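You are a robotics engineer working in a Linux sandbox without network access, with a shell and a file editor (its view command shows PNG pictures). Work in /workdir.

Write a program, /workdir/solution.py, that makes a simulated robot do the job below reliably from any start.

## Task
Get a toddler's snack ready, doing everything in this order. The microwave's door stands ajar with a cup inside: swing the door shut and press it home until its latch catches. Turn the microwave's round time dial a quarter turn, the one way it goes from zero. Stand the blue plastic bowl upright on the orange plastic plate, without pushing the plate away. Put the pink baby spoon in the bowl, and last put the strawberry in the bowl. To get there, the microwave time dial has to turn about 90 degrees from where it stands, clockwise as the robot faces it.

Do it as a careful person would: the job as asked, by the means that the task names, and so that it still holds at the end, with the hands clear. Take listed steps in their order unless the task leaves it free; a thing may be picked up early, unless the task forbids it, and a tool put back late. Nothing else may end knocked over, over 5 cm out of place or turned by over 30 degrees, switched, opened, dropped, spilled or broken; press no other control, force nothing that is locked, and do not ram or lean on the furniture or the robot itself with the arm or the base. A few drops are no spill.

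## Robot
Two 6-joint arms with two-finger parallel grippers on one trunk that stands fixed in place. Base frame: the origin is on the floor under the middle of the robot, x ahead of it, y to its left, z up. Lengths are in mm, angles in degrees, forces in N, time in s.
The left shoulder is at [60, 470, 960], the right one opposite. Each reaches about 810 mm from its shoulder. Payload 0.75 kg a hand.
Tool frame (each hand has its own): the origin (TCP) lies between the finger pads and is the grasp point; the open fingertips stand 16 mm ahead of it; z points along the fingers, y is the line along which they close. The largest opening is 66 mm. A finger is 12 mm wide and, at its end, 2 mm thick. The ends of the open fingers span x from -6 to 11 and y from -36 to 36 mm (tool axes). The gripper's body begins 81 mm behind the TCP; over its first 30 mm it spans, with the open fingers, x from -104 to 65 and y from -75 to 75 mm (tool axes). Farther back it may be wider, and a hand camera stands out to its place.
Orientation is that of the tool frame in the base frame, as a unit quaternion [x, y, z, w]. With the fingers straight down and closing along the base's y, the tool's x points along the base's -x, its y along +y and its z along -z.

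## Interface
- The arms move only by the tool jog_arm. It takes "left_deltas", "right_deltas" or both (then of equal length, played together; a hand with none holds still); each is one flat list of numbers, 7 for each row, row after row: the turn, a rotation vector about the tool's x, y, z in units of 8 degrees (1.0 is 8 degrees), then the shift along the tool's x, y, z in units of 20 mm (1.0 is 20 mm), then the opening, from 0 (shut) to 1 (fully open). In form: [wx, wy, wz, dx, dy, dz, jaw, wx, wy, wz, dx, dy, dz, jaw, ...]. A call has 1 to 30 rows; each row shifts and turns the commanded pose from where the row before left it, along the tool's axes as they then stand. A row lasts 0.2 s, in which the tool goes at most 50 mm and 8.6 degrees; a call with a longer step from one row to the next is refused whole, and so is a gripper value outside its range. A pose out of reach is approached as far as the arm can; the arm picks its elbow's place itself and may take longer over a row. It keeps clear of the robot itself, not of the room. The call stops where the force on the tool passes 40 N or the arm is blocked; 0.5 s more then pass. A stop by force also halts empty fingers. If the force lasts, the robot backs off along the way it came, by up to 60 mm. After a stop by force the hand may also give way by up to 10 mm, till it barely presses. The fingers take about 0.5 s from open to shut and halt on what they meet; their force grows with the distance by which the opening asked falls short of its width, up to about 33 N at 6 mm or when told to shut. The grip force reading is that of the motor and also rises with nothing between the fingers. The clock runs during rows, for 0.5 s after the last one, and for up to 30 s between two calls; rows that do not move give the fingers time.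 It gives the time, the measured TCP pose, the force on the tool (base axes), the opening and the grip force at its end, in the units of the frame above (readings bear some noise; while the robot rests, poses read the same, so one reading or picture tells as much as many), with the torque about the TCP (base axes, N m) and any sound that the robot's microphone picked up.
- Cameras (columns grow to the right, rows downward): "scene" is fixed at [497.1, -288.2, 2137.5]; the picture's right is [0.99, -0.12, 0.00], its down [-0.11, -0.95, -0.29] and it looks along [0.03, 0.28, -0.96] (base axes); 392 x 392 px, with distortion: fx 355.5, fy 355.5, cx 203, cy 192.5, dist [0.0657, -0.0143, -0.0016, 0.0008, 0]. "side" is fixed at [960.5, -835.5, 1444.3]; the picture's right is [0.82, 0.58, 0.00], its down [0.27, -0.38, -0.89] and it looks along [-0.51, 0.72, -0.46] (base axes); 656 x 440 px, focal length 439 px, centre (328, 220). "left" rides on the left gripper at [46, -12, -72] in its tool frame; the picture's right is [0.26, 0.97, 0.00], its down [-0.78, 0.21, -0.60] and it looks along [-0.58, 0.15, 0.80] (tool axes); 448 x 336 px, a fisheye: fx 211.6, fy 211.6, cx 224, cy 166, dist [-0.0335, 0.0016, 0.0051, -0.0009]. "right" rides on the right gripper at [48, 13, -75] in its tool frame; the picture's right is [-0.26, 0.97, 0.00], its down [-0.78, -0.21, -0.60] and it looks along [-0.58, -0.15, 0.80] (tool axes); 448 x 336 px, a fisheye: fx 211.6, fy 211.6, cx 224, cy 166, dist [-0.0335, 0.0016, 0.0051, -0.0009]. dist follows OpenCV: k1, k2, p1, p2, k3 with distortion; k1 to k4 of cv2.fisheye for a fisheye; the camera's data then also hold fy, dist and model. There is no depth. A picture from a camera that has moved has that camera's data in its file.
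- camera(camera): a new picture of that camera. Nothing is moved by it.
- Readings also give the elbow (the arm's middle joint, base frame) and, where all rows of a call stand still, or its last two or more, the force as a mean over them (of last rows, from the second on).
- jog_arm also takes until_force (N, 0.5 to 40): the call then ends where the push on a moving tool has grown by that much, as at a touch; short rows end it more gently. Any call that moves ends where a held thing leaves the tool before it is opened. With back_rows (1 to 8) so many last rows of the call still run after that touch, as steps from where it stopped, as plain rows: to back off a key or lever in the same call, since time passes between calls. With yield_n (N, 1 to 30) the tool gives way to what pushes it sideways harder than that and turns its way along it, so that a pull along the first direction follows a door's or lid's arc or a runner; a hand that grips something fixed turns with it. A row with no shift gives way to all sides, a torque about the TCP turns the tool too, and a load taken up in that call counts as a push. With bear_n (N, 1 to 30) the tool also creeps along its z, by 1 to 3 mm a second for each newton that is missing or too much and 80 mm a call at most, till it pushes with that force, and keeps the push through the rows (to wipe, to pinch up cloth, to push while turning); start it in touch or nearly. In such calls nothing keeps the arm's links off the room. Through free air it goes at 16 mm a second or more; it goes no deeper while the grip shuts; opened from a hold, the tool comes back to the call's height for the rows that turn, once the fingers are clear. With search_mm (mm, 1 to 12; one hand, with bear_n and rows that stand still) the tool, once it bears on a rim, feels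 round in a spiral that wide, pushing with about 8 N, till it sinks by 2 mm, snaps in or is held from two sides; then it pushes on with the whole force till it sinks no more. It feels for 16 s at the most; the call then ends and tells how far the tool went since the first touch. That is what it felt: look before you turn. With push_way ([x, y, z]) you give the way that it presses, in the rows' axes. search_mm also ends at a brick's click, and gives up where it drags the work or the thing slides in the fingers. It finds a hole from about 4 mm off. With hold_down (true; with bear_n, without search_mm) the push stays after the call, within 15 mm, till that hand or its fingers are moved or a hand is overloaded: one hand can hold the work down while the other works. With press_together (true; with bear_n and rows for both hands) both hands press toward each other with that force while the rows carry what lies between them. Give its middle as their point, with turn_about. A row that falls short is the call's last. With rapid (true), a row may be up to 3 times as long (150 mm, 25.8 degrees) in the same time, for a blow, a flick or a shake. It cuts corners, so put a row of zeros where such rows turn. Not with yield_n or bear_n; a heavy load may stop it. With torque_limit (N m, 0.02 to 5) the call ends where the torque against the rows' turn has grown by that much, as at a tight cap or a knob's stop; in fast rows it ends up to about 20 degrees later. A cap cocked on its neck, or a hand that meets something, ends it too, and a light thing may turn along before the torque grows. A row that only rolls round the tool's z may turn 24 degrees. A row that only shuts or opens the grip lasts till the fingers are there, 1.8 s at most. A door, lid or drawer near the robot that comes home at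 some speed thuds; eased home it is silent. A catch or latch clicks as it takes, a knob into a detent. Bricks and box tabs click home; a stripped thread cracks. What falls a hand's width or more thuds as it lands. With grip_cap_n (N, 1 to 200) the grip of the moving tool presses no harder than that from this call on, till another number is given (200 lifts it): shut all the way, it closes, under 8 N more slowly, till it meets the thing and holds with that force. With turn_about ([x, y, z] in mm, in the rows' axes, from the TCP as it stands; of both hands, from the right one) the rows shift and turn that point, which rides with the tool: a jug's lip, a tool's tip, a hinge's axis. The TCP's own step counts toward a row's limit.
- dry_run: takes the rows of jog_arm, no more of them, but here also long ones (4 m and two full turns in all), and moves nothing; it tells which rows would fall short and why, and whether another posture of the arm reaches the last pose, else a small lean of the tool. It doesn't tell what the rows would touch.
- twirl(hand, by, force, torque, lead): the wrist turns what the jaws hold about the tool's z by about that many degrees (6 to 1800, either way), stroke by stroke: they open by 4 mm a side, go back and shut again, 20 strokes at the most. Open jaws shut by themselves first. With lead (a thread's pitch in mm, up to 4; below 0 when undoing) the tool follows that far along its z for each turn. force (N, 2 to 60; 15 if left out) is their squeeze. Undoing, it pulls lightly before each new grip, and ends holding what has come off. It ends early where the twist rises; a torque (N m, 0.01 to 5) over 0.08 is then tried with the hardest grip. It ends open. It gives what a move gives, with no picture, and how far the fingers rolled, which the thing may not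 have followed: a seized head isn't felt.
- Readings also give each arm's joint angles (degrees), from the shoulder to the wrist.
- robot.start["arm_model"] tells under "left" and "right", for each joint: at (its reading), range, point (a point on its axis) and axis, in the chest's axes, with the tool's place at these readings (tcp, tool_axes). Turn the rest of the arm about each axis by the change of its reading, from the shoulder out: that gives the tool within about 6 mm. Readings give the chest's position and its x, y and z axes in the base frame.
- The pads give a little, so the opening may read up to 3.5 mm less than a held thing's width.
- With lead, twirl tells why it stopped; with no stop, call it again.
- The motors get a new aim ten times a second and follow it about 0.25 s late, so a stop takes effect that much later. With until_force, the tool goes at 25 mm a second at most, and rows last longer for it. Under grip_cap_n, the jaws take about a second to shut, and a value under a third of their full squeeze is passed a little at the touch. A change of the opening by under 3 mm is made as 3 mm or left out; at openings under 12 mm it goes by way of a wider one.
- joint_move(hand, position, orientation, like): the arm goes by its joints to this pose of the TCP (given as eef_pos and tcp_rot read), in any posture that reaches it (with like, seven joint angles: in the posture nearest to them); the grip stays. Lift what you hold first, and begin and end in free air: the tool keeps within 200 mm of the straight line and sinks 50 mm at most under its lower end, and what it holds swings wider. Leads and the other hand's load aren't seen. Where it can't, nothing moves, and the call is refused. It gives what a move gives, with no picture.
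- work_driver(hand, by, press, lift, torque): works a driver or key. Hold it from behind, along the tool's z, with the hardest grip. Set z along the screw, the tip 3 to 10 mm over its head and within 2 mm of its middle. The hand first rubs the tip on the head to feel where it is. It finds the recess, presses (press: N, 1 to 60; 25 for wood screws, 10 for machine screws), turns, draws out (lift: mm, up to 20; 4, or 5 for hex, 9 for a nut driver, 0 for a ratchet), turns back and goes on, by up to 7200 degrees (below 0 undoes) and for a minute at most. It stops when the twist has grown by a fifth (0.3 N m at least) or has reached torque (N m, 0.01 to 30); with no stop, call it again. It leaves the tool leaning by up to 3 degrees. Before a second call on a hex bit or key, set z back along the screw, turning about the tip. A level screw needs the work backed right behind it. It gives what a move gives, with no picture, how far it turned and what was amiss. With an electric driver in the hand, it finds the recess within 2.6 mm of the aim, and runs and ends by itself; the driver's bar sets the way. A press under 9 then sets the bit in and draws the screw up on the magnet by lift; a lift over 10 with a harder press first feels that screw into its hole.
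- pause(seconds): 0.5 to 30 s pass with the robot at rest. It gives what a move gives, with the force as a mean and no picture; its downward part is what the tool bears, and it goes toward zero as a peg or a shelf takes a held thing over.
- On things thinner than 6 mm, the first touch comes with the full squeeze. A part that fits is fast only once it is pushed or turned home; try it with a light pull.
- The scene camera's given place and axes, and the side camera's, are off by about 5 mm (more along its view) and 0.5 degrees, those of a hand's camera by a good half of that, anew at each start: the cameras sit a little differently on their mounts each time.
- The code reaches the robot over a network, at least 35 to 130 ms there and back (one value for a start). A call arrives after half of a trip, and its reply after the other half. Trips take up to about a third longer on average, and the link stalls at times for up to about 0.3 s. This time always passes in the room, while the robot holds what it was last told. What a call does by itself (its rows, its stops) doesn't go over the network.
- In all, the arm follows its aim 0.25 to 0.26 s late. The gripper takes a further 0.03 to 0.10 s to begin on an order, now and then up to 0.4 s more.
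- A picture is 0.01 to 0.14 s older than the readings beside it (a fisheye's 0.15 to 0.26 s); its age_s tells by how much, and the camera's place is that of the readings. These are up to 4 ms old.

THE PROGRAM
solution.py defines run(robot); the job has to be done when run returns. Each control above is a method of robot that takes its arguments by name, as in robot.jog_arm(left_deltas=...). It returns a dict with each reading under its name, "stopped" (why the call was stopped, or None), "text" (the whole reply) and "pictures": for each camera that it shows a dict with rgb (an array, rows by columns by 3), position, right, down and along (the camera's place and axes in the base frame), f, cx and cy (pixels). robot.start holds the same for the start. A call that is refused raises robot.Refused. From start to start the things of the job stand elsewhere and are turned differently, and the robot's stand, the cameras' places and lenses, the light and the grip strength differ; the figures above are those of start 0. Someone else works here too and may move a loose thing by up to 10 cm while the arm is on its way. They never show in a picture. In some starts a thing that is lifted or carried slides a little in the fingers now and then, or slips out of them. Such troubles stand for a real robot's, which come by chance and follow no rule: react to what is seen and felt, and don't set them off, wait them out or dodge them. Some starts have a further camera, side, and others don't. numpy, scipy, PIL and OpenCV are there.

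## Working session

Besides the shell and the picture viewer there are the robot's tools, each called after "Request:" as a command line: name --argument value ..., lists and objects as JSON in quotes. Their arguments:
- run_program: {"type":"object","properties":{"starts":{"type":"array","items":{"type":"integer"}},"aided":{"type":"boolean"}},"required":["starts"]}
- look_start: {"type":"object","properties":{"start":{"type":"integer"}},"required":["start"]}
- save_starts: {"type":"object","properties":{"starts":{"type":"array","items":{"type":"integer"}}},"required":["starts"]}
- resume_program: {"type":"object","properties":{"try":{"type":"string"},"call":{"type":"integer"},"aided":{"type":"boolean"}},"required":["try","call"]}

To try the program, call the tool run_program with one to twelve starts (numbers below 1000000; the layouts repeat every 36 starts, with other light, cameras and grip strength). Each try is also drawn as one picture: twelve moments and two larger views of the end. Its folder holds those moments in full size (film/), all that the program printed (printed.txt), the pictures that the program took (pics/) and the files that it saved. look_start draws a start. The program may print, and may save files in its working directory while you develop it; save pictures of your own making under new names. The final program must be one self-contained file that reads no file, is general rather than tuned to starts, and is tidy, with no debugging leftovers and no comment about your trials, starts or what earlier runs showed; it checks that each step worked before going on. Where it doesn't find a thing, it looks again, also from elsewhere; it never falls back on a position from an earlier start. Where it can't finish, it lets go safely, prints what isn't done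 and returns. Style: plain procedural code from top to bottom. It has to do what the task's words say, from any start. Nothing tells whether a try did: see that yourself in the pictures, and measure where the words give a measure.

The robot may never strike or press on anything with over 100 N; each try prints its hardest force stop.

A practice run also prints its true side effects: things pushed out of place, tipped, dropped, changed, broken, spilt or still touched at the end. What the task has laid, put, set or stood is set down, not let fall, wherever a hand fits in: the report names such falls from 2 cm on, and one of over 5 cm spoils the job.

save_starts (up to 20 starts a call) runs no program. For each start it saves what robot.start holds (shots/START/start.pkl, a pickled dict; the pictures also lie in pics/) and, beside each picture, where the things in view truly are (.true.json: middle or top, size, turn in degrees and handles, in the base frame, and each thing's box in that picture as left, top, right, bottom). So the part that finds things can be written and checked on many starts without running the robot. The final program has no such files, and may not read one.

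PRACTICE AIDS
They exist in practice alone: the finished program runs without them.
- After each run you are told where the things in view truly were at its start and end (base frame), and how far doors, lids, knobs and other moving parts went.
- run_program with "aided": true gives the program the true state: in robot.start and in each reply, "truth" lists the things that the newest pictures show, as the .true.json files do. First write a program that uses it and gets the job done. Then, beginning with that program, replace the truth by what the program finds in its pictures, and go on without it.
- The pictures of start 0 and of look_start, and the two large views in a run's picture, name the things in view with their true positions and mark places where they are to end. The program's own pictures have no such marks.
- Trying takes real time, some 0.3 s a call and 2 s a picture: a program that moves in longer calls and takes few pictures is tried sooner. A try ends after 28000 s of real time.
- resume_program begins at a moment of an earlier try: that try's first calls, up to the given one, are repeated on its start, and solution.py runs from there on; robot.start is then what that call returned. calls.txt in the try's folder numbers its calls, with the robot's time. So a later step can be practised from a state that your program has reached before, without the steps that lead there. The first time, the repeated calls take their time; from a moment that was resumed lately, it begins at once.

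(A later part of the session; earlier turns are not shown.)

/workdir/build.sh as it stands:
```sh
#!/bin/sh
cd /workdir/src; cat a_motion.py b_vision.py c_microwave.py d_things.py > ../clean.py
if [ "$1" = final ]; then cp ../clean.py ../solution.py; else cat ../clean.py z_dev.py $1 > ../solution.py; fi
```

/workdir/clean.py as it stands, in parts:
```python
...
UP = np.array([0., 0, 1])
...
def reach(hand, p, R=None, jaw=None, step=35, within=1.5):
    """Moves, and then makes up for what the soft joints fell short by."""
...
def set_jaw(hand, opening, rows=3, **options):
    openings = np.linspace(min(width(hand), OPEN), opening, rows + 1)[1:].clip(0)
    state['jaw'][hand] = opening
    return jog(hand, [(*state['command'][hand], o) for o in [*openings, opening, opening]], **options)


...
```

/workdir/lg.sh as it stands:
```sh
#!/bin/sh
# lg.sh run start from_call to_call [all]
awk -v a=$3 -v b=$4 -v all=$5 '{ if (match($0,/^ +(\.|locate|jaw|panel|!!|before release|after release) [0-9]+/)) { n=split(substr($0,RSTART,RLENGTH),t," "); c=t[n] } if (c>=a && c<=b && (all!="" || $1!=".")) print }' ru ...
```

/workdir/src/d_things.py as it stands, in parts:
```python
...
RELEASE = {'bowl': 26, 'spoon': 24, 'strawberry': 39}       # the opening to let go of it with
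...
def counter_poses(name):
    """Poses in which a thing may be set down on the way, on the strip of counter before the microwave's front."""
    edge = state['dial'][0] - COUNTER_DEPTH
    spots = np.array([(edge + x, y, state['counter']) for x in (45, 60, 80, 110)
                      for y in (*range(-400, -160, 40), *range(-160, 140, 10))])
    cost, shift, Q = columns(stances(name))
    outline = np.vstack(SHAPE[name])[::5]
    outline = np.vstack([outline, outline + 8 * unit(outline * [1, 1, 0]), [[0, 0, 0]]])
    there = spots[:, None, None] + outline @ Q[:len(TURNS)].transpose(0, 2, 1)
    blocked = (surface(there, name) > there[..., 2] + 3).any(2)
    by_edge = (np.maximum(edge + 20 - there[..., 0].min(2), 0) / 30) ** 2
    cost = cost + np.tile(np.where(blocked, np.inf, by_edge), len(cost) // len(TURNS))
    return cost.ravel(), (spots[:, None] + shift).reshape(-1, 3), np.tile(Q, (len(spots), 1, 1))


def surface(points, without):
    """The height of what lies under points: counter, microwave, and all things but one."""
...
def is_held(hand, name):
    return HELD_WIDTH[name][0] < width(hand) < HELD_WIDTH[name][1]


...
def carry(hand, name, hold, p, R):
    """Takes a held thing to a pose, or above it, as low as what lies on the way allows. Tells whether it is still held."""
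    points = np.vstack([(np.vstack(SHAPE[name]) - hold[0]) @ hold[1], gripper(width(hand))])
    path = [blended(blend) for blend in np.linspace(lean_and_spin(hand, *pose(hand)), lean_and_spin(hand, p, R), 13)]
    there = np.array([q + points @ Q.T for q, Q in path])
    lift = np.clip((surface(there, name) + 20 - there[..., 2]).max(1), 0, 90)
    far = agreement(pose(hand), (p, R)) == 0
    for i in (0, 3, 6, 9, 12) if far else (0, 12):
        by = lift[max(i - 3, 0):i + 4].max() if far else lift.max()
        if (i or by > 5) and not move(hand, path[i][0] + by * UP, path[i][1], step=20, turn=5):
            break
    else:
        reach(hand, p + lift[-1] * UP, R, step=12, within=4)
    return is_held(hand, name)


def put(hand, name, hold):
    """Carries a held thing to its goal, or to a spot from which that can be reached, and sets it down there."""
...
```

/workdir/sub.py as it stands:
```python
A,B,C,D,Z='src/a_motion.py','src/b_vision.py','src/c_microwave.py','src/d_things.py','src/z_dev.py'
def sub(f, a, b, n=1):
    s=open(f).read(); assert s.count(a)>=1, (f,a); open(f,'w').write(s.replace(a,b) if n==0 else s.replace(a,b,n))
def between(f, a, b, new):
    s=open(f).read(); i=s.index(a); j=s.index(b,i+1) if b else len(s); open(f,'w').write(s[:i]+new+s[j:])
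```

Request:
run_program --starts '[36,37,40,45,47,58]' --aided true

```text
start 36: the program ran to its end; ended at 469 s after 356 calls; force stops 8, the hardest at 40 N; side effects: none; picture: runs/011_start36/film.png
truly, at the start (base frame, mm): microwave door middle [667.0, 506.0, 1067.0], turned to 30.0 degrees (shut 0.0, open 88.0); microwave time dial middle [748.0, 250.0, 1033.0], turned to 0.0 degrees (shut 0.0, open 240.0); plastic bowl middle [732.0, -220.0, 938.0], turned 7.0 degrees; plastic plate middle [623.0, 79.0, 926.0], turned -69.0 degrees; baby spoon middle [662.0, -410.0, 919.0], turned 64.0 degrees; plastic bowl top [732.0, -220.0, 920.0], turned 7.0 degrees; strawberry middle [590.0, 230.0, 931.0], turned -90.0 degrees; corner cupboard middle door middle [547.0, 929.0, 1112.0], turned to 0.0 degrees (shut 0.0, open 100.0)
truly, at the end (base frame, mm): microwave door middle [767.0, 484.0, 1067.0], turned to 0.0 degrees (shut 0.0, open 88.0); microwave time dial middle [748.0, 250.0, 1033.0], turned to 89.0 degrees (shut 0.0, open 240.0); plastic bowl middle [623.0, 85.0, 944.0], turned 9.0 degrees; plastic plate middle [623.0, 79.0, 926.0], turned -69.0 degrees; baby spoon middle [599.0, 103.0, 958.0], turned -121.0 degrees; plastic bowl top [623.0, 85.0, 926.0], turned 9.0 degrees; strawberry middle [649.0, 69.0, 944.0], turned 173.0 degrees
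truly, parts that move: microwave door turns from 0 (shut) to 88 (open) degrees: 30 at the start, 0 to 30 on the way, 0 at the end; microwave time dial turns from 0 (shut) to 240 (open) degrees: 0 at the start, 0 to 89 on the way, 89 at the end; corner cupboard middle door turns from 0 (shut) to 100 (open) degrees: 0 at the start, 0 to 0 on the way, 0 at the end; microwave 3 minute key slides from 0 (shut) to 2 (open) mm: -0 at the start, -0 to -0 on the way, -0 at the end; microwave 6 minute key slides from 0 (shut) to 2 (open) mm: -0 at the start, -0 to -0 on the way, -0 at the end; microwave 2 minute key slides from 0 (shut) to 2 (open) mm: -0 at the start, -0 to -0 on the way, -0 at the end; microwave 5 minute key slides from 0 (shut) to 2 (open) mm: -0 at the start, -0 to -0 on the way, -0 at the end; microwave start key slides from 0 (shut) to 2 (open) mm: -0 at the start, -0 to -0 on the way, -0 at the end
The snack is ready.

start 37: the program ran to its end; ended at 259 s after 199 calls; force stops 0; side effects: none; picture: runs/011_start37/film.png
truly, at the start (base frame, mm): microwave door middle [667.0, 406.0, 1067.0], turned to 30.0 degrees (shut 0.0, open 88.0); microwave time dial middle [748.0, 150.0, 1033.0], turned to 0.0 degrees (shut 0.0, open 240.0); plastic bowl middle [711.0, -254.0, 938.0], turned 0.0 degrees; plastic plate middle [606.0, -62.0, 926.0], turned -2.0 degrees; baby spoon middle [590.0, -328.0, 919.0], turned 10.0 degrees; plastic bowl top [711.0, -254.0, 920.0], turned 0.0 degrees; strawberry middle [590.0, 130.0, 931.0], turned -90.0 degrees; corner cupboard middle door middle [547.0, 829.0, 1112.0], turned to 0.0 degrees (shut 0.0, open 100.0)
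truly, at the end (base frame, mm): microwave door middle [767.0, 384.0, 1067.0], turned to 0.0 degrees (shut 0.0, open 88.0); microwave time dial middle [748.0, 150.0, 1033.0], turned to 88.1 degrees (shut 0.0, open 240.0); plastic bowl middle [604.0, -56.0, 944.0], turned 24.0 degrees; plastic plate middle [606.0, -62.0, 926.0], turned -2.0 degrees; baby spoon middle [631.0, -44.0, 957.0], turned 118.0 degrees; plastic bowl top [604.0, -56.0, 926.0], turned 24.0 degrees; strawberry middle [584.0, -35.0, 942.0], turned -160.0 degrees; corner cupboard middle door middle [547.0, 829.0, 1112.0], turned to 0.0 degrees (shut 0.0, open 100.0)
truly, parts that move: microwave door turns from 0 (shut) to 88 (open) degrees: 30 at the start, 0 to 30 on the way, 0 at the end; microwave time dial turns from 0 (shut) to 240 (open) degrees: 0 at the start, 0 to 88.1 on the way, 88.1 at the end; corner cupboard middle door turns from 0 (shut) to 100 (open) degrees: 0 at the start, 0 to 0 on the way, 0 at the end; microwave 2 minute key slides from 0 (shut) to 2 (open) mm: -0 at the start, -0 to -0 on the way, -0 at the end; microwave 3 minute key slides from 0 (shut) to 2 (open) mm: -0 at the start, -0 to -0 on the way, -0 at the end; microwave 1 minute key slides from 0 (shut) to 2 (open) mm: -0 at the start, -0 to -0 on the way, -0 at the end; microwave 5 minute key slides from 0 (shut) to 2 (open) mm: -0 at the start, -0 to -0 on the way, -0 at the end; microwave 6 minute key slides from 0 (shut) to 2 (open) mm: -0 at the start, -0 to -0 on the way, -0 at the end
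The snack is ready.

start 40: the program ran to its end; ended at 325 s after 239 calls; force stops 0; side effects: none; picture: runs/011_start40/film.png
truly, at the start (base frame, mm): microwave door middle [667.0, 506.0, 1067.0], turned to 30.0 degrees (shut 0.0, open 88.0); microwave time dial middle [748.0, 250.0, 1033.0], turned to 0.0 degrees (shut 0.0, open 240.0); plastic bowl middle [555.0, -230.0, 938.0], turned -86.0 degrees; plastic plate middle [607.0, 72.0, 926.0], turned 151.0 degrees; baby spoon middle [532.0, -384.0, 919.0], turned -14.0 degrees; plastic bowl top [555.0, -230.0, 920.0], turned -86.0 degrees; strawberry middle [590.0, 230.0, 931.0], turned -90.0 degrees; corner cupboard middle door middle [547.0, 929.0, 1112.0], turned to 0.0 degrees (shut 0.0, open 100.0)
truly, at the end (base frame, mm): microwave door middle [767.0, 484.0, 1067.0], turned to 0.0 degrees (shut 0.0, open 88.0); microwave time dial middle [748.0, 250.0, 1033.0], turned to 90.6 degrees (shut 0.0, open 240.0); plastic bowl middle [600.0, 78.0, 944.0], turned -77.0 degrees; plastic plate middle [608.0, 72.0, 926.0], turned 151.0 degrees; baby spoon middle [571.0, 64.0, 958.0], turned -50.0 degrees; plastic bowl top [600.0, 78.0, 926.0], turned -77.0 degrees; strawberry middle [629.0, 74.0, 943.0], turned -56.0 degrees
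truly, parts that move: microwave door turns from 0 (shut) to 88 (open) degrees: 30 at the start, 0 to 30 on the way, 0 at the end; microwave time dial turns from 0 (shut) to 240 (open) degrees: 0 at the start, 0 to 90.6 on the way, 90.6 at the end; corner cupboard middle door turns from 0 (shut) to 100 (open) degrees: 0 at the start, 0 to 0 on the way, 0 at the end; microwave 3 minute key slides from 0 (shut) to 2 (open) mm: -0 at the start, -0 to -0 on the way, -0 at the end; microwave 6 minute key slides from 0 (shut) to 2 (open) mm: -0 at the start, -0 to -0 on the way, -0 at the end; microwave 2 minute key slides from 0 (shut) to 2 (open) mm: -0 at the start, -0 to -0 on the way, -0 at the end; microwave 5 minute key slides from 0 (shut) to 2 (open) mm: -0 at the start, -0 to -0 on the way, -0 at the end; microwave 4 minute key slides from 0 (shut) to 2 (open) mm: -0 at the start, -0 to -0 on the way, -0 at the end
The snack is ready.

start 45: the program ran to its end; ended at 335 s after 260 calls; force stops 5, the hardest at 40 N; side effects: none; picture: runs/011_start45/film.png
truly, at the start (base frame, mm): microwave door middle [617.0, 556.0, 1067.0], turned to 30.0 degrees (shut 0.0, open 88.0); microwave time dial middle [698.0, 300.0, 1033.0], turned to 0.0 degrees (shut 0.0, open 240.0); plastic bowl middle [554.0, -83.0, 938.0], turned 90.0 degrees; plastic plate middle [580.0, 96.0, 926.0], turned -90.0 degrees; baby spoon middle [565.0, -323.0, 919.0], turned 78.0 degrees; plastic bowl top [554.0, -83.0, 920.0], turned 90.0 degrees; strawberry middle [540.0, 280.0, 931.0], turned -90.0 degrees; corner cupboard middle door middle [497.0, 979.0, 1112.0], turned to 0.0 degrees (shut 0.0, open 100.0)
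truly, at the end (base frame, mm): microwave door middle [717.0, 534.0, 1067.0], turned to 0.0 degrees (shut 0.0, open 88.0); microwave time dial middle [698.0, 300.0, 1033.0], turned to 88.7 degrees (shut 0.0, open 240.0); plastic bowl middle [586.0, 101.0, 944.0], turned 86.0 degrees; plastic plate middle [580.0, 96.0, 926.0], turned -90.0 degrees; baby spoon middle [556.0, 108.0, 958.0], turned -107.0 degrees; plastic bowl top [586.0, 101.0, 926.0], turned 86.0 degrees; strawberry middle [575.0, 119.0, 942.0], turned -81.0 degrees
truly, parts that move: microwave door turns from 0 (shut) to 88 (open) degrees: 30 at the start, 0 to 30 on the way, 0 at the end; microwave time dial turns from 0 (shut) to 240 (open) degrees: 0 at the start, 0 to 88.7 on the way, 88.7 at the end; corner cupboard middle door turns from 0 (shut) to 100 (open) degrees: 0 at the start, 0 to 0 on the way, 0 at the end; microwave 3 minute key slides from 0 (shut) to 2 (open) mm: -0 at the start, -0 to -0 on the way, -0 at the end; microwave 6 minute key slides from 0 (shut) to 2 (open) mm: -0 at the start, -0 to -0 on the way, -0 at the end; microwave 2 minute key slides from 0 (shut) to 2 (open) mm: -0 at the start, -0 to -0 on the way, -0 at the end; microwave 5 minute key slides from 0 (shut) to 2 (open) mm: -0 at the start, -0 to -0 on the way, -0 at the end; microwave 1 minute key slides from 0 (shut) to 2 (open) mm: -0 at the start, -0 to -0 on the way, -0 at the end
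The snack is ready.

start 47: the program ran to its end; ended at 358 s after 284 calls; force stops 0; side effects: none; picture: runs/011_start47/film.png
truly, at the start (base frame, mm): microwave door middle [617.0, 556.0, 1067.0], turned to 30.0 degrees (shut 0.0, open 88.0); microwave time dial middle [698.0, 300.0, 1033.0], turned to 0.0 degrees (shut 0.0, open 240.0); plastic bowl middle [615.0, -84.0, 938.0], turned 74.0 degrees; plastic plate middle [596.0, 116.0, 926.0], turned -9.0 degrees; baby spoon middle [551.0, -285.0, 919.0], turned -23.0 degrees; plastic bowl top [615.0, -84.0, 920.0], turned 74.0 degrees; strawberry middle [540.0, 280.0, 931.0], turned -90.0 degrees; corner cupboard middle door middle [497.0, 979.0, 1112.0], turned to 0.0 degrees (shut 0.0, open 100.0)
truly, at the end (base frame, mm): microwave door middle [717.0, 534.0, 1067.0], turned to 0.0 degrees (shut 0.0, open 88.0); microwave time dial middle [698.0, 300.0, 1033.0], turned to 89.6 degrees (shut 0.0, open 240.0); plastic bowl middle [593.0, 112.0, 944.0], turned 81.0 degrees; plastic plate middle [596.0, 116.0, 926.0], turned -9.0 degrees; baby spoon middle [565.0, 120.0, 958.0], turned -108.0 degrees; plastic bowl top [593.0, 112.0, 926.0], turned 81.0 degrees; strawberry middle [588.0, 131.0, 942.0], turned -88.0 degrees
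truly, parts that move: microwave door turns from 0 (shut) to 88 (open) degrees: 30 at the start, 0 to 30 on the way, 0 at the end; microwave time dial turns from 0 (shut) to 240 (open) degrees: 0 at the start, 0 to 89.6 on the way, 89.6 at the end; corner cupboard middle door turns from 0 (shut) to 100 (open) degrees: 0 at the start, 0 to 0 on the way, 0 at the end; microwave start key slides from 0 (shut) to 2 (open) mm: -0 at the start, -0 to -0 on the way, -0 at the end; microwave 3 minute key slides from 0 (shut) to 2 (open) mm: -0 at the start, -0 to -0 on the way, -0 at the end; microwave 6 minute key slides from 0 (shut) to 2 (open) mm: -0 at the start, -0 to -0 on the way, -0 at the end; microwave 2 minute key slides from 0 (shut) to 2 (open) mm: -0 at the start, -0 to -0 on the way, -0 at the end; microwave 5 minute key slides from 0 (shut) to 2 (open) mm: -0 at the start, -0 to -0 on the way, -0 at the end
The snack is ready.

start 58: the program ran to its end; ended at 323 s after 230 calls; force stops 0; side effects: none; picture: runs/011_start58/film.png
truly, at the start (base frame, mm): microwave door middle [617.0, 556.0, 1067.0], turned to 30.0 degrees (shut 0.0, open 88.0); microwave time dial middle [698.0, 300.0, 1033.0], turned to 0.0 degrees (shut 0.0, open 240.0); plastic bowl middle [686.0, -141.0, 938.0], turned 30.0 degrees; plastic plate middle [609.0, 64.0, 926.0], turned -178.0 degrees; baby spoon middle [620.0, -360.0, 919.0], turned -140.0 degrees; plastic bowl top [686.0, -141.0, 920.0], turned 30.0 degrees; strawberry middle [540.0, 280.0, 931.0], turned -90.0 degrees; corner cupboard middle door middle [497.0, 979.0, 1112.0], turned to 0.0 degrees (shut 0.0, open 100.0)
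truly, at the end (base frame, mm): microwave door middle [717.0, 534.0, 1067.0], turned to 0.0 degrees (shut 0.0, open 88.0); microwave time dial middle [698.0, 300.0, 1033.0], turned to 89.6 degrees (shut 0.0, open 240.0); plastic bowl middle [605.0, 62.0, 944.0], turned 44.0 degrees; plastic plate middle [609.0, 64.0, 926.0], turned -178.0 degrees; baby spoon middle [588.0, 39.0, 957.0], turned -37.0 degrees; plastic bowl top [606.0, 62.0, 926.0], turned 44.0 degrees; strawberry middle [582.0, 69.0, 940.0], turned -143.0 degrees
truly, parts that move: microwave door turns from 0 (shut) to 88 (open) degrees: 30 at the start, 0 to 30 on the way, 0 at the end; microwave time dial turns from 0 (shut) to 240 (open) degrees: 0 at the start, 0 to 89.6 on the way, 89.6 at the end; corner cupboard middle door turns from 0 (shut) to 100 (open) degrees: 0 at the start, 0 to 0 on the way, 0 at the end; microwave 3 minute key slides from 0 (shut) to 2 (open) mm: -0 at the start, -0 to -0 on the way, -0 at the end; microwave 6 minute key slides from 0 (shut) to 2 (open) mm: -0 at the start, -0 to -0 on the way, -0 at the end; microwave 2 minute key slides from 0 (shut) to 2 (open) mm: -0 at the start, -0 to -0 on the way, -0 at the end; microwave 5 minute key slides from 0 (shut) to 2 (open) mm: -0 at the start, -0 to -0 on the way, -0 at the end; microwave 1 minute key slides from 0 (shut) to 2 (open) mm: -0 at the start, -0 to -0 on the way, -0 at the end
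The snack is ready.
```

```bash
cd /workdir; for s in 36 37 40 45 47 58; do echo "== $s"; grep -E "^#|!!|pressed|None|door|dial |before release" runs/011_start$s/log.txt | sed -e 's/array//g; s/  */ /g; s/\[ /[/g; s/(the readings are from.*//; s/the force on the tool passed its limit//' | grep -v "^ \." | grep -v "# pick.*True" | cut -c1-150; done
```

```text
== 36
 !! 14 jog_arm [] stopped in row 3 (left hand):  at 40 N 
 pressed 0 [0. 0.2 0. ] False [-15.6 -1.4 -0.2] Tdoor=2.2
 door 2.1 Tdoor=2.6
 !! 29 jog_arm [] stopped in row 3 (left hand):  at 40 N 
 !! 31 jog_arm [] stopped in row 2 (left hand):  at 40 N 
 !! 32 jog_arm [] stopped in row 2 (left hand):  at 40 N 
 !! 33 jog_arm [] stopped in row 2 (left hand):  at 40 N 
 !! 34 jog_arm [] stopped in row 2 (left hand):  at 40 N 
 !! 35 jog_arm [] stopped in row 2 (left hand):  at 40 N 
 !! 36 jog_arm ['heard: click'] stopped in row 2 (left hand):  at 40 N 
 pressed 13 [0. 1.1 0.2] True [-8.1 -1.3 -2.1] Tdoor=0.0
 door -0.5 Tdoor=0.0
# shut_door [] True call 42 t 64.3
 dial 0 Tdial=0.0
 dial 89 Tdial=89.0
# turn_dial [] True call 70 t 105.8
# served 0 off 317 shift [0. 0. 0.] counter 921 call 72 t 111.0
 before release 104 Tbowl=[566.0, -69.0, 940.0] yaw 7.0 tilt 3 z[913.0, 966.0] Tplate=[623.0, 79.0, 926.0] yaw -69.0 tilt 0 z[915.0, 937.0]
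# served 0 off 159 shift [6.3 -6.7 -5.8] counter 915 call 114 t 165.9
 before release 150 Tbowl=[624.0, 82.0, 946.0] yaw 8.0 tilt 3 z[919.0, 972.0] Tplate=[623.0, 79.0, 926.0] yaw -69.0 tilt 0 z[915.0, 937.0]
# served 1 off 4 shift [5.3 -5.7 -10.1] counter 911 call 163 t 224.9
 before release 204 Tspoon=[562.0, -399.0, 919.0] yaw -161.0 tilt 0 z[915.0, 923.0] Tbowl=[623.0, 82.0, 944.0] yaw 7.0 tilt 0 z[921.0, 967.0]
# served 1 off 4 shift [2.8 -1.4 -5.2] counter 916 call 217 t 295.5
 locate 244 spoon hand held None Tspoon=[566.0, -49.0, 935.0] yaw -104.0 tilt 1 z[929.0, 940.0] 0.1
 before release 253 Tspoon=[566.0, -50.0, 919.0] yaw -104.0 tilt 1 z[915.0, 924.0] Tbowl=[623.0, 82.0, 944.0] yaw 7.0 tilt 0 z[921.0, 967.0]
# served 1 off 4 shift [1.5 -4.5 -10.3] counter 911 call 265 t 356.2
 before release 300 Tspoon=[596.0, 101.0, 971.0] yaw -119.0 tilt 12 z[952.0, 989.0] Tbowl=[623.0, 82.0, 944.0] yaw 7.0 tilt 0 z[921.0, 967.0]
# served 2 off 4 shift [11.4 -3.8 -11.7] counter 909 call 311 t 412.6
 before release 344 Tstrawberry=[630.0, 82.0, 963.0] yaw -91.0 tilt 6 z[945.0, 981.0] Tbowl=[623.0, 83.0, 944.0] yaw 7.0 tilt 0 z[921.0, 967.0]
# served 3 off 8 shift [5.4 -8.1 -12.4] counter 909 call 356 t 468.1
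== 37
 !! 17 jog_arm ['heard: click'] 
 pressed 0 [-0.1 -0.2 -0.3] True [-8.2 -1. 0.6] Tdoor=0.0
 door -0.5 Tdoor=0.0
# shut_door [] True call 24 t 41.4
 dial -3 Tdial=0.0
 dial 87 Tdial=88.1
# turn_dial [] True call 51 t 81.3
# served 0 off 218 shift [0. 0. 0.] counter 913 call 53 t 87.3
 before release 90 Tbowl=[607.0, -63.0, 945.0] yaw 29.0 tilt 2 z[919.0, 970.0] Tplate=[606.0, -62.0, 926.0] yaw -2.0 tilt 0 z[915.0, 937.0]
# served 1 off 0 shift [2.5 -15.2 -7.1] counter 906 call 102 t 142.0
 before release 139 Tspoon=[632.0, -44.0, 964.0] yaw 121.0 tilt 28 z[927.0, 1001.0] Tbowl=[607.0, -62.0, 944.0] yaw 30.0 tilt 0 z[921.0, 967.0]
# served 2 off 2 shift [-6.6 -7.8 -6. ] counter 907 call 151 t 202.4
 before release 187 Tstrawberry=[594.0, -47.0, 968.0] yaw -105.0 tilt 12 z[948.0, 989.0] Tbowl=[608.0, -62.0, 944.0] yaw 30.0 tilt 0 z[921.0, 967.0]
# served 3 off 7 shift [5.3 -4. 2.5] counter 916 call 199 t 258.2
== 40
 !! 15 jog_arm ['heard: click'] 
 pressed 0 [-0.4 -0.7 -0.7] True [-12.2 -6.6 2. ] Tdoor=0.0
 door -0.5 Tdoor=0.0
# shut_door [] True call 20 t 36.1
 dial 0 Tdial=0.0
 dial 90 Tdial=90.6
# turn_dial [] True call 48 t 85.9
# served 0 off 309 shift [0. 0. 0.] counter 912 call 50 t 90.7
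 before release 90 Tbowl=[577.0, -77.0, 942.0] yaw -100.0 tilt 9 z[907.0, 978.0] Tplate=[607.0, 72.0, 926.0] yaw 151.0 tilt 0 z[915.0, 937.0]
# served 0 off 156 shift [-15.9 8.3 1.4] counter 913 call 100 t 152.9
 before release 137 Tbowl=[604.0, 70.0, 947.0] yaw -71.0 tilt 5 z[917.0, 977.0] Tplate=[608.0, 72.0, 926.0] yaw 151.0 tilt 0 z[915.0, 937.0]
# served 1 off 4 shift [-4.1 15. -7.5] counter 904 call 149 t 213.6
 before release 184 Tspoon=[582.0, 47.0, 978.0] yaw -42.0 tilt 7 z[965.0, 991.0] Tbowl=[603.0, 70.0, 944.0] yaw -69.0 tilt 0 z[921.0, 967.0]
# served 2 off 3 shift [-13.9 13.5 3.4] counter 915 call 195 t 271.7
 before release 227 Tstrawberry=[610.0, 83.0, 959.0] yaw -91.0 tilt 2 z[942.0, 976.0] Tbowl=[603.0, 71.0, 945.0] yaw -70.0 tilt 2 z[920.0, 970.0]
# served 3 off 10 shift [-12.8 12.1 -9.2] counter 903 call 239 t 324.6
== 45
 !! 17 jog_arm [] stopped in row 3 (left hand):  at 40 N 
 pressed 0 [0.1 0.6 -0.1] False [-11.2 -0.1 -0.8] Tdoor=1.8
 door 2.2 Tdoor=2.6
 !! 33 jog_arm [] stopped in row 3 (left hand):  at 40 N 
 !! 36 jog_arm [] stopped in row 2 (left hand):  at 40 N 
 !! 37 jog_arm [] stopped in row 2 (left hand):  at 40 N 
 !! 38 jog_arm [] stopped in row 2 (left hand):  at 40 N 
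 !! 39 jog_arm ['heard: click'] 
 pressed 13 [-0.4 0.4 0.6] True [-2.4 0.9 3.5] Tdoor=0.0
 door -0.6 Tdoor=0.0
# shut_door [] True call 44 t 68.2
 dial 0 Tdial=0.0
 dial 87 Tdial=88.7
# turn_dial [] True call 70 t 105.6
# served 0 off 179 shift [0. 0. 0.] counter 920 call 72 t 110.5
 before release 109 Tbowl=[586.0, 96.0, 946.0] yaw 83.0 tilt 5 z[917.0, 976.0] Tplate=[580.0, 96.0, 926.0] yaw -90.0 tilt 0 z[915.0, 937.0]
# served 1 off 1 shift [-18.1 -7.5 -3.6] counter 917 call 121 t 165.7
 before release 156 Tspoon=[508.0, -118.0, 919.0] yaw -166.0 tilt 1 z[915.0, 923.0] Tbowl=[584.0, 97.0, 944.0] yaw 82.0 tilt 0 z[921.0, 967.0]
# served 1 off 1 shift [-12.7 -5.2 -9.5] counter 911 call 168 t 226.4
 before release 202 Tspoon=[556.0, 112.0, 962.0] yaw -120.0 tilt 25 z[928.0, 996.0] Tbowl=[584.0, 97.0, 944.0] yaw 82.0 tilt 0 z[921.0, 967.0]
# served 2 off 1 shift [-16. -6.3 -8.4] counter 912 call 213 t 279.8
 before release 248 Tstrawberry=[580.0, 111.0, 960.0] yaw -90.0 tilt 4 z[943.0, 978.0] Tbowl=[583.0, 97.0, 944.0] yaw 82.0 tilt 0 z[921.0, 967.0]
# served 3 off 6 shift [-13.9 1.3 -6.7] counter 914 call 260 t 334.2
== 47
 !! 18 jog_arm ['heard: click'] 
 pressed 0 [0. -0.4 0.4] True [-3. 5.3 0.2] Tdoor=0.0
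 door -0.4 Tdoor=0.0
# shut_door [] True call 23 t 39.0
 dial 1 Tdial=0.0
 dial 87 Tdial=89.6
# turn_dial [] True call 49 t 76.9
# served 0 off 200 shift [0. 0. 0.] counter 913 call 51 t 81.9
 before release 82 Tbowl=[536.0, -27.0, 940.0] yaw 72.0 tilt 4 z[912.0, 968.0] Tplate=[596.0, 116.0, 926.0] yaw -9.0 tilt 0 z[915.0, 937.0]
# served 0 off 158 shift [5.4 -2.6 -6.4] counter 907 call 92 t 131.4
 before release 132 Tbowl=[595.0, 116.0, 944.0] yaw 84.0 tilt 0 z[921.0, 968.0] Tplate=[596.0, 116.0, 926.0] yaw -9.0 tilt 0 z[915.0, 937.0]
# served 1 off 2 shift [0.6 -12.2 3.3] counter 917 call 140 t 190.3
 before release 178 Tspoon=[494.0, -55.0, 929.0] yaw -105.0 tilt 13 z[909.0, 950.0] Tbowl=[594.0, 115.0, 944.0] yaw 82.0 tilt 0 z[921.0, 967.0]
# served 1 off 3 shift [-4.8 4.9 -4.5] counter 909 call 190 t 251.8
 before release 226 Tspoon=[567.0, 128.0, 959.0] yaw -117.0 tilt 26 z[925.0, 994.0] Tbowl=[594.0, 115.0, 944.0] yaw 82.0 tilt 0 z[921.0, 967.0]
# served 2 off 4 shift [-4.7 -16.4 0.2] counter 913 call 237 t 305.3
 before release 273 Tstrawberry=[591.0, 129.0, 959.0] yaw -89.0 tilt 5 z[941.0, 977.0] Tbowl=[595.0, 114.0, 944.0] yaw 82.0 tilt 0 z[921.0, 967.0]
# served 3 off 7 shift [2.1 -8.5 4.3] counter 918 call 284 t 358.1
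== 58
 !! 16 jog_arm ['heard: click'] 
 pressed 0 [-0. -0. 0.3] True [-7.5 1.9 0.4] Tdoor=0.0
 door -0.5 Tdoor=0.0
# shut_door [] True call 21 t 39.5
 dial 0 Tdial=0.0
 dial 88 Tdial=89.6
# turn_dial [] True call 46 t 78.9
# served 0 off 218 shift [0. 0. 0.] counter 914 call 48 t 84.0
 before release 80 Tbowl=[521.0, -62.0, 939.0] yaw 31.0 tilt 1 z[914.0, 964.0] Tplate=[609.0, 64.0, 926.0] yaw -178.0 tilt 0 z[915.0, 937.0]
# served 0 off 155 shift [2.3 1.6 -4.8] counter 910 call 90 t 143.2
 before release 127 Tbowl=[606.0, 62.0, 945.0] yaw 45.0 tilt 2 z[920.0, 970.0] Tplate=[609.0, 64.0, 926.0] yaw -178.0 tilt 0 z[915.0, 937.0]
# served 1 off 6 shift [2.3 -2.2 4. ] counter 918 call 139 t 206.0
 before release 174 Tspoon=[584.0, 40.0, 975.0] yaw -48.0 tilt 6 z[964.0, 986.0] Tbowl=[606.0, 62.0, 944.0] yaw 45.0 tilt 0 z[921.0, 967.0]
# served 2 off 7 shift [4.6 -4.6 -0.2] counter 914 call 185 t 267.6
 before release 218 Tstrawberry=[591.0, 73.0, 959.0] yaw -106.0 tilt 13 z[939.0, 979.0] Tbowl=[606.0, 62.0, 944.0] yaw 44.0 tilt 0 z[921.0, 967.0]
# served 3 off 6 shift [5.4 -3.3 2.1] counter 916 call 230 t 322.4
```

View /workdir/runs/011_start36/film.png

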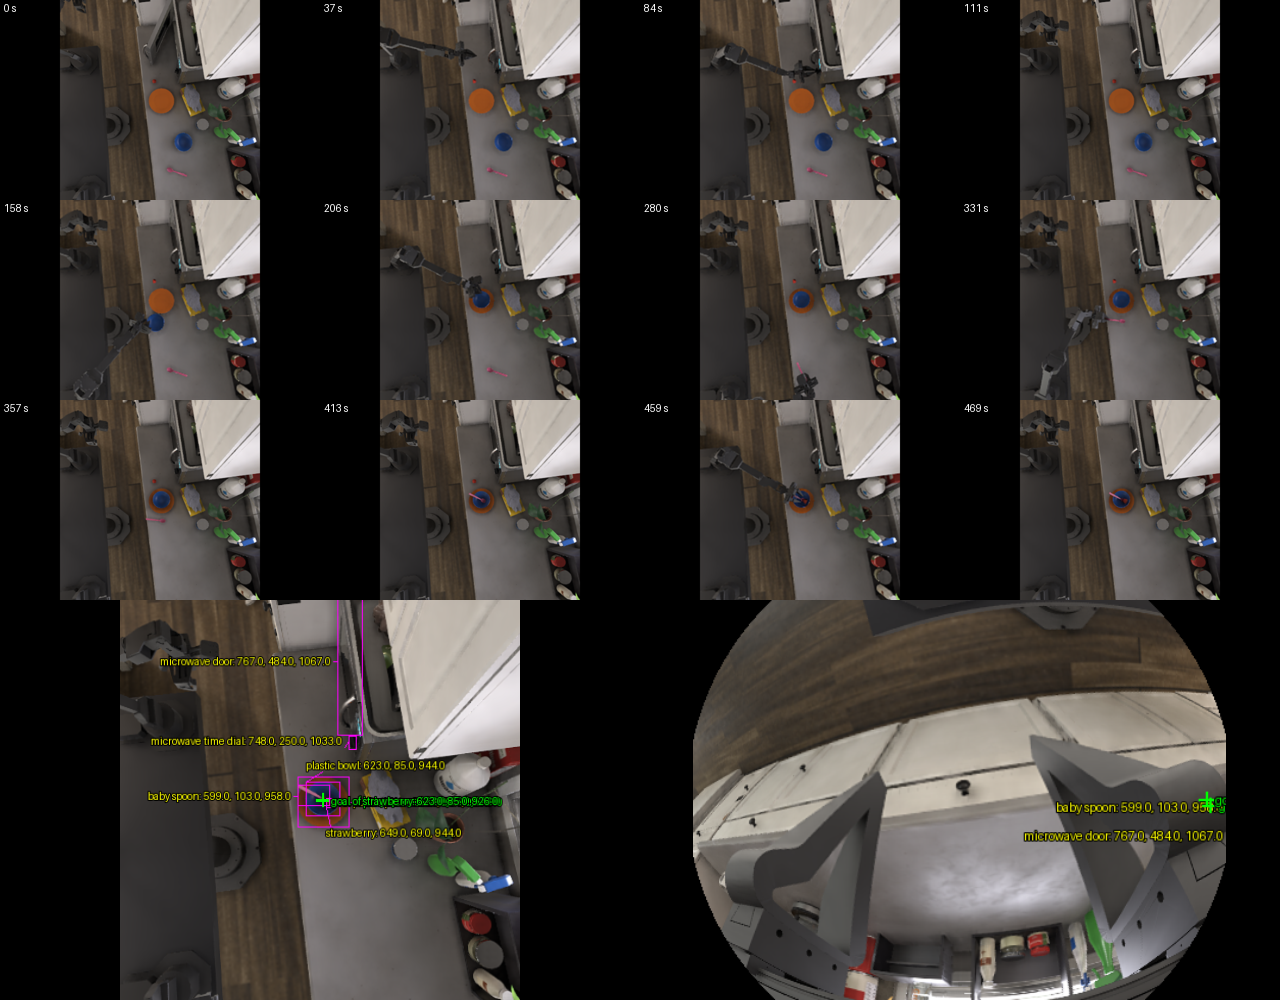

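```bash
cd /workdir; W=200 ./lg.sh 011 47 148 186 a | grep -v "^ \. .* creep"; echo; W=200 ./lg.sh 011 40 166 192; echo;  W=200 ./lg.sh 011 58 158 182
```

```text
 . 148 reach r [517.2 -342.2 936.6] err [-1. -0.4 -1.6] F [-2.4, -2.3, 4.1] w 32.0 J [0, 16, 0, 99, 45, 59, -92] d 438 b [0. -0.3]
 . 149 reach r [519.4 -341.8 939.5] err [1.2 -0. 1.3] F [17.7, -0.8, -1.2] w 32.0 J [0, 16, 0, 99, 45, 58, -92] d 437 b [-0.1 -0.2]
 . 150 reach r [519.4 -341.7 937.8] err [1.2 0.1 -0.4] F [-12.3, -0.9, -0.5] w 32.0 J [0, 16, 0, 99, 45, 58, -92] d 437 b [-0.1 -0.2]
 . 156 touch_down r [525.3 -323.9 914.1] err [-0.5 0.5 1. ] F [2.2, -1.2, 5.4] w 32.0 J [3, 19, 0, 99, 46, 55, -93] d 437 b [-0.1 -0.5]
 . 157 touch_down r [525.7 -323.8 913.7] err [-0. 0.6 2.6] F [3.5, -2.2, 9.7] w 32.2 J [3, 19, 0, 99, 46, 55, -93] d 437 b [-0.1 -0.5]
 . 158 touch_down r [526.5 -324.3 913.5] err [0.8 0.2 2.9] F [3.8, -5.6, 16.7] w 33.0 J [2, 19, 0, 99, 47, 54, -93] d 436 b [-0.1 0.2]
 jaw 160 0 w 10.2 grip 28.9
 . 161 reach r [524. -323.4 934.3] err [-1.3 -0.6 -4.1] F [-2.3, 0.8, -9.8] w 10.2 J [3, 17, 0, 98, 45, 57, -90] d 441 b [-0.1 -0.4]
# pick ['spoon'] True call 161 t 216.3
 plan_put spoon (([454.3, -47.1, 912.2]), 'tilt 40 toward -15', 'thing', ([502.6, -60. , 908.8]), ([0., 0., 0.]), 'relay', 542)
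 . 162 carry r [523.9 -323.5 953. ] err [-0.1 -0.1 0.2] F [-1.6, 0.7, -8.4] w 10.2 J [3, 16, 0, 96, 43, 59, -87] d 448 b [-0.1 -0.3]
 . 163 carry r [505.3 -256.3 956.2] err [-1.3 -2. -1.9] F [12.7, 3.5, -1.4] w 10.2 J [18, 11, 0, 99, 24, 46, -44] d 438 b [0.1 -0.3]
 . 164 carry r [489.8 -184. 955. ] err [0.6 1.3 1.3] F [-13.8, -10.6, -3.7] w 10.2 J [35, 14, 0, 95, -6, 42, 12] d 452 b [-0.1 -0.6]
 . 165 carry r [471.5 -115.6 947.7] err [-0.2 0.5 -0.4] F [-11.6, -14.9, -3.0] w 10.2 J [49, 23, 0, 83, -28, 54, 56] d 491 b [-0. -0.4]
 . 166 carry r [454.2 -46.4 941.5] err [-0.1 0.7 0.1] F [-11.4, -22.4, -3.3] w 10.2 J [60, 38, 0, 61, -41, 73, 85] d 549 b [-0. -0.4]
 . 167 reach r [453.7 -46.6 934.3] err [-0.7 0.5 1.9] F [1.3, 4.2, 6.5] w 10.2 J [60, 39, 0, 62, -41, 73, 85] d 548 b [0.2 0.3]
 locate 168 spoon hand held (([503.3, -59.9, 929.6]), -14, ([-1.3, -1.8, 0. ])) Tspoon=[496.0, -56.0, 926.0] yaw -105.0 tilt 5 z[916.0, 936.0] 0.1
 hold spoon 10.2 [-51.4 0.8 4.7] [-0.8 -2. -0.9] 
 plan_put spoon (([453.2, -45.9, 913.5]), 'tilt 42 toward -17', 'thing', ([502.6, -60. , 908.8]), ([0., 0., 0.]), 'relay', 544)
 . 169 carry r [454.4 -45.9 940.6] err [0.7 0.7 -1.7] F [1.5, 1.5, -8.1] w 10.2 J [60, 39, 0, 60, -40, 74, 84] d 551 b [0.2 0.6]
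 . 170 carry r [452.7 -48.5 932. ] err [-0.4 -2.6 -1.5] F [2.5, 5.1, 5.5] w 10.2 J [61, 39, 0, 62, -43, 74, 87] d 547 b [-0.2 -0.3]
 . 171 reach r [452.8 -44.3 932.9] err [-0.4 1.6 -0.6] F [-11.4, -23.3, -2.5] w 10.2 J [61, 40, 0, 61, -43, 74, 87] d 550 b [0.2 0.4]
 . 175 touch_down r [454.6 -45.1 922.3] err [0.2 0.2 1.4] F [5.6, 14.5, 15.3] w 10.5 J [61, 40, 0, 63, -44, 72, 89] d 545 b [0.2 0.3]
 . 176 touch_down r [454.7 -44.9 921.9] err [0.3 0.4 2.6] F [-2.9, -1.6, 11.0] w 10.5 J [61, 40, 0, 63, -44, 72, 90] d 544 b [0.2 0.3]
 . 177 touch_down r [454.5 -44.9 921.9] err [0.1 0.4 2.9] F [6.4, 15.6, 16.4] w 10.5 J [61, 40, 0, 63, -44, 71, 90] d 544 b [0.2 0.3]
 before release 178 Tspoon=[494.0, -55.0, 929.0] yaw -105.0 tilt 13 z[909.0, 950.0] Tbowl=[594.0, 115.0, 944.0] yaw 82.0 tilt 0 z[921.0, 967.0]
 jaw 179 24 w 22.5 grip 0.0
 . 185 <genexpr> r [419.7 -37.8 980.5] err [0.3 0.4 1.2] F [-0.2, -1.9, -8.9] w 23.8 J [65, 36, 0, 58, -42, 81, 85] d 556 b [-0.2 -0.7]
 after release 185 Tspoon=[495.0, -55.0, 919.0] yaw -106.0 tilt 0 z[915.0, 923.0] Tbowl=[594.0, 115.0, 944.0] yaw 82.0 tilt 0 z[921.0, 967.0]
 . 186 travel r [418.8 -38.7 1038.7] err [-0.9 -0.8 -0.1] F [-11.7, -25.5, -9.3] w 23.8 J [65, 37, 0, 46, -42, 90, 78] d 578 b [-0.1 -0.5]

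 jaw 169 0 w 10.2 grip 31.1
# pick ['spoon'] True call 170 t 240.4
 plan_put spoon (([553.3, 19.1, 977.9]), 'tilt 42 toward 45', 'thing', ([-21.6, -21.6, 47. ]), ([-4.2, 4.2, 0. ]), 'goal', 582)
 locate 176 spoon hand held (([562.2, 26.4, 1032.7]), 43, ([-0.4, 1.4, 0. ])) Tspoon=[558.0, 28.0, 1038.0] yaw -44.0 tilt 6 z[1027.0, 1049.0] 0.0
 hold spoon 10.2 [-51.9 0.1 5.3] [0.5 1.3 1.8] 
 locate 176 bowl hand (([611.7, 70.6, 920.3]), 30, ([-1.3, -2. , 0. ])) Tbowl=[603.0, 70.0, 944.0] yaw -69.0 tilt 0 z[921.0, 967.0] 0.1
 plan_put spoon (([553.9, 12.9, 978.1]), 'tilt 41 toward 48', 'thing', ([-21.6, -21.6, 47. ]), ([-4.2, 4.2, 0. ]), 'goal', 583)
 locate 179 spoon hand held (([574.3, 31.8, 1010. ]), 46, ([-1. , -0.1, 0. ])) Tspoon=[568.0, 32.0, 1015.0] yaw -41.0 tilt 7 z[1003.0, 1028.0] 0.0
 hold spoon 10.2 [-54.2 0.7 6.1] [-0.8 0.6 -0.3] 
 locate 179 bowl hand (([609.9, 69.5, 921.1]), 30, ([-1.1, -1.9, 0. ])) Tbowl=[603.0, 70.0, 944.0] yaw -69.0 tilt 0 z[921.0, 967.0] 0.1
 plan_put spoon (([550.1, 10.7, 979.9]), 'tilt 40 toward 46', 'thing', ([-21.6, -21.6, 47. ]), ([-4.2, 4.2, 0. ]), 'goal', 582)
 before release 184 Tspoon=[582.0, 47.0, 978.0] yaw -42.0 tilt 7 z[965.0, 991.0] Tbowl=[603.0, 70.0, 944.0] yaw -69.0 tilt 0 z[921.0, 967.0]
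 jaw 185 24 w 23.6 grip 0.1
 after release 191 Tspoon=[579.0, 50.0, 958.0] yaw -38.0 tilt 30 z[919.0, 996.0] Tbowl=[603.0, 70.0, 944.0] yaw -69.0 tilt 0 z[921.0, 967.0]

 jaw 159 0 w 10.1 grip 31.0
# pick ['spoon'] True call 160 t 233.1
 plan_put spoon (([550.7, 2. , 976.8]), 'tilt 42 toward 45', 'thing', ([-21.6, -21.6, 47. ]), ([-4.2, 4.2, 0. ]), 'goal', 569)
 locate 166 spoon hand held (([559.3, 11.6, 1032.6]), 46, ([-0.9, 0.5, 0. ])) Tspoon=[556.0, 9.0, 1041.0] yaw -46.0 tilt 5 z[1032.0, 1051.0] 0.0
 hold spoon 10.1 [-52.3 1.1 6.4] [-0.1 0.9 -1.4] 
 locate 166 bowl hand (([607.9, 66.8, 917. ]), 15, ([1.2, 0.4, 0. ])) Tbowl=[606.0, 62.0, 944.0] yaw 45.0 tilt 0 z[921.0, 967.0] 0.1
 plan_put spoon (([549.1, 9.6, 975.8]), 'tilt 41 toward 43', 'thing', ([-21.6, -21.6, 47. ]), ([-4.2, 4.2, 0. ]), 'goal', 575)
 locate 169 spoon hand held (([569.1, 27.9, 1006.4]), 46, ([0.7, 0.8, 0. ])) Tspoon=[565.0, 24.0, 1015.0] yaw -47.0 tilt 6 z[1004.0, 1027.0] 0.0
 hold spoon 10.1 [-53.8 1.3 7.1] [1.1 0.1 -0.5] 
 locate 169 bowl hand (([608.6, 65.6, 916.6]), 15, ([0.7, 0.2, 0. ])) Tbowl=[606.0, 62.0, 944.0] yaw 45.0 tilt 0 z[921.0, 967.0] 0.1
 plan_put spoon (([548.7, 7.6, 976.3]), 'tilt 41 toward 44', 'thing', ([-21.6, -21.6, 47. ]), ([-4.2, 4.2, 0. ]), 'goal', 574)
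 before release 174 Tspoon=[584.0, 40.0, 975.0] yaw -48.0 tilt 6 z[964.0, 986.0] Tbowl=[606.0, 62.0, 944.0] yaw 45.0 tilt 0 z[921.0, 967.0]
 jaw 175 24 w 23.8 grip 0.0
 after release 181 Tspoon=[583.0, 43.0, 958.0] yaw -46.0 tilt 29 z[919.0, 996.0] Tbowl=[606.0, 62.0, 944.0] yaw 44.0 tilt 0 z[921.0, 967.0]
```

```bash
cd /workdir; cat > /tmp/ed.py <<'EOF'
from sub import *
sub(D,"    blocked = (surface(there, name) > there[..., 2] + 3).any(2)\n","    blocked = (surface(there, name) > there[..., 2] + 3).any(2) | (there[..., 0].mean(2) < edge + 38)\n")
sub(D,'''        reach(hand, p + lift[-1] * UP, R, step=12, within=4)
    return is_held(hand, name)''','''        reach(hand, p + lift[-1] * UP, R, step=12, within=4)
    if is_held(hand, name):
        return True
    set_jaw(hand, RELEASE[name])
    return False''')
EOF
PYTHONPATH=. python3 /tmp/ed.py; ./build.sh; python3 p1.py 0 9 11 22 32 33 6 | cut -c1-330; grep -h -A1 -E "^   jaw [0-9]+ 0 " runs/01*/log.txt | grep -B1 -E "reach" | grep jaw | awk '{print $5}' | sort -n | tr '\n' ' '
```

```text
0  | r x-52 t44/74 t49/32 d546>t44/44 d515 RELAY[575. -70.] l x-52 t44/-74 t53/-57 d560>t44/-44 d546  | r x8 t30/180 t30/-26 d533>t30/105 d550 RELAY[ 560. -400.] r x-50 t48/0 t48/-75 d533>t48/-15 d570 RELAY[560. -50.] l x-50 t48/0 t48/-27 d546>t30/-30 d545  | l x5 t52/0 t52/-15 d433>t52/-45 d549  z23 1.9
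9  | l x-52 t44/74 t53/-33 d555>t44/-31 d507  | r x8 t30/180 t30/-12 d454>t30/105 d556 RELAY[ 510. -120.] l x-50 t48/0 t48/-63 d553>t24/-30 d529  | l x3 t35/0 t35/-15 d424>t35/-60 d556  z19 1.6
11  | r x-52 t44/74 t44/44 d535>t44/44 d521 RELAY[545. -30.] l x-52 t44/-74 t46/-52 d544>t44/-44 d504  | r x-50 t40/0 t40/67 d437>t40/-15 d547 RELAY[510. -60.] l x-50 t48/0 t48/-15 d548>t24/-30 d530  | l x3 t35/0 t35/-15 d424>t35/-30 d544  z23 2.2
22  | r x-52 t21/0 t35/30 d555>t21/15 d535 RELAY[525. -70.] l x-52 t44/-74 t49/-62 d542>t44/-59 d541  | r x-50 t40/0 t40/-50 d523>t40/-15 d547 RELAY[510. -60.] l x-50 t48/0 t48/-15 d548>t30/-30 d543  | l x5 t52/0 t52/-105 d533>t52/-45 d546  z23 1.9
32  | l x-52 t21/0 t35/-45 d549>t21/-45 d530  | r x8 t40/180 t40/26 d386>t40/105 d567 RELAY[510. -70.] l x-50 t40/0 t40/-75 d555>t16/-30 d540  | l x3 t35/0 t35/-15 d424>t35/-60 d537  z19 1.7
33  | r x-52 t21/0 t21/45 d488>t21/45 d531 RELAY[525. -50.] l x-52 t21/0 t35/-45 d546>t21/-30 d527  | r x8 t48/180 t48/-58 d500>t48/105 d554 RELAY[510. -80.] l x-50 t40/0 t40/-75 d561>t16/-30 d539  | l x3 t35/0 t35/-15 d424>t35/-60 d535  z19 2.0
6  | r x-52 t21/0 t21/0 d532>t21/30 d537  | r x8 t30/180 t30/-54 d478>t54/30 d501  | l x4 t45/0 t45/-30 d432>t45/-45 d526 RELAY[510. -10.] r x3 t35/0 t35/30 d550>t35/30 d525  z19 1.4
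2.2 2.2 2.2 2.3 2.5 2.6 3.0 3.6 3.6 3.6 3.9 4.0 4.3 4.5 4.6 4.6 4.6 4.8 5.0 5.0 5.0 5.3 5.3 5.4 5.9 5.9 5.9 5.9 6.9 7.1 7.2 7.2 7.2 7.5 9.2 9.8 10.1 10.2 10.2 10.2 10.2 10.2 10.3 10.5 10.5 10.5 10.5 26.9 27.3 27.4 27.4 27.5 27.6 27.7 27.7 27.7 27.8 27.8 27.9 27.9 
```

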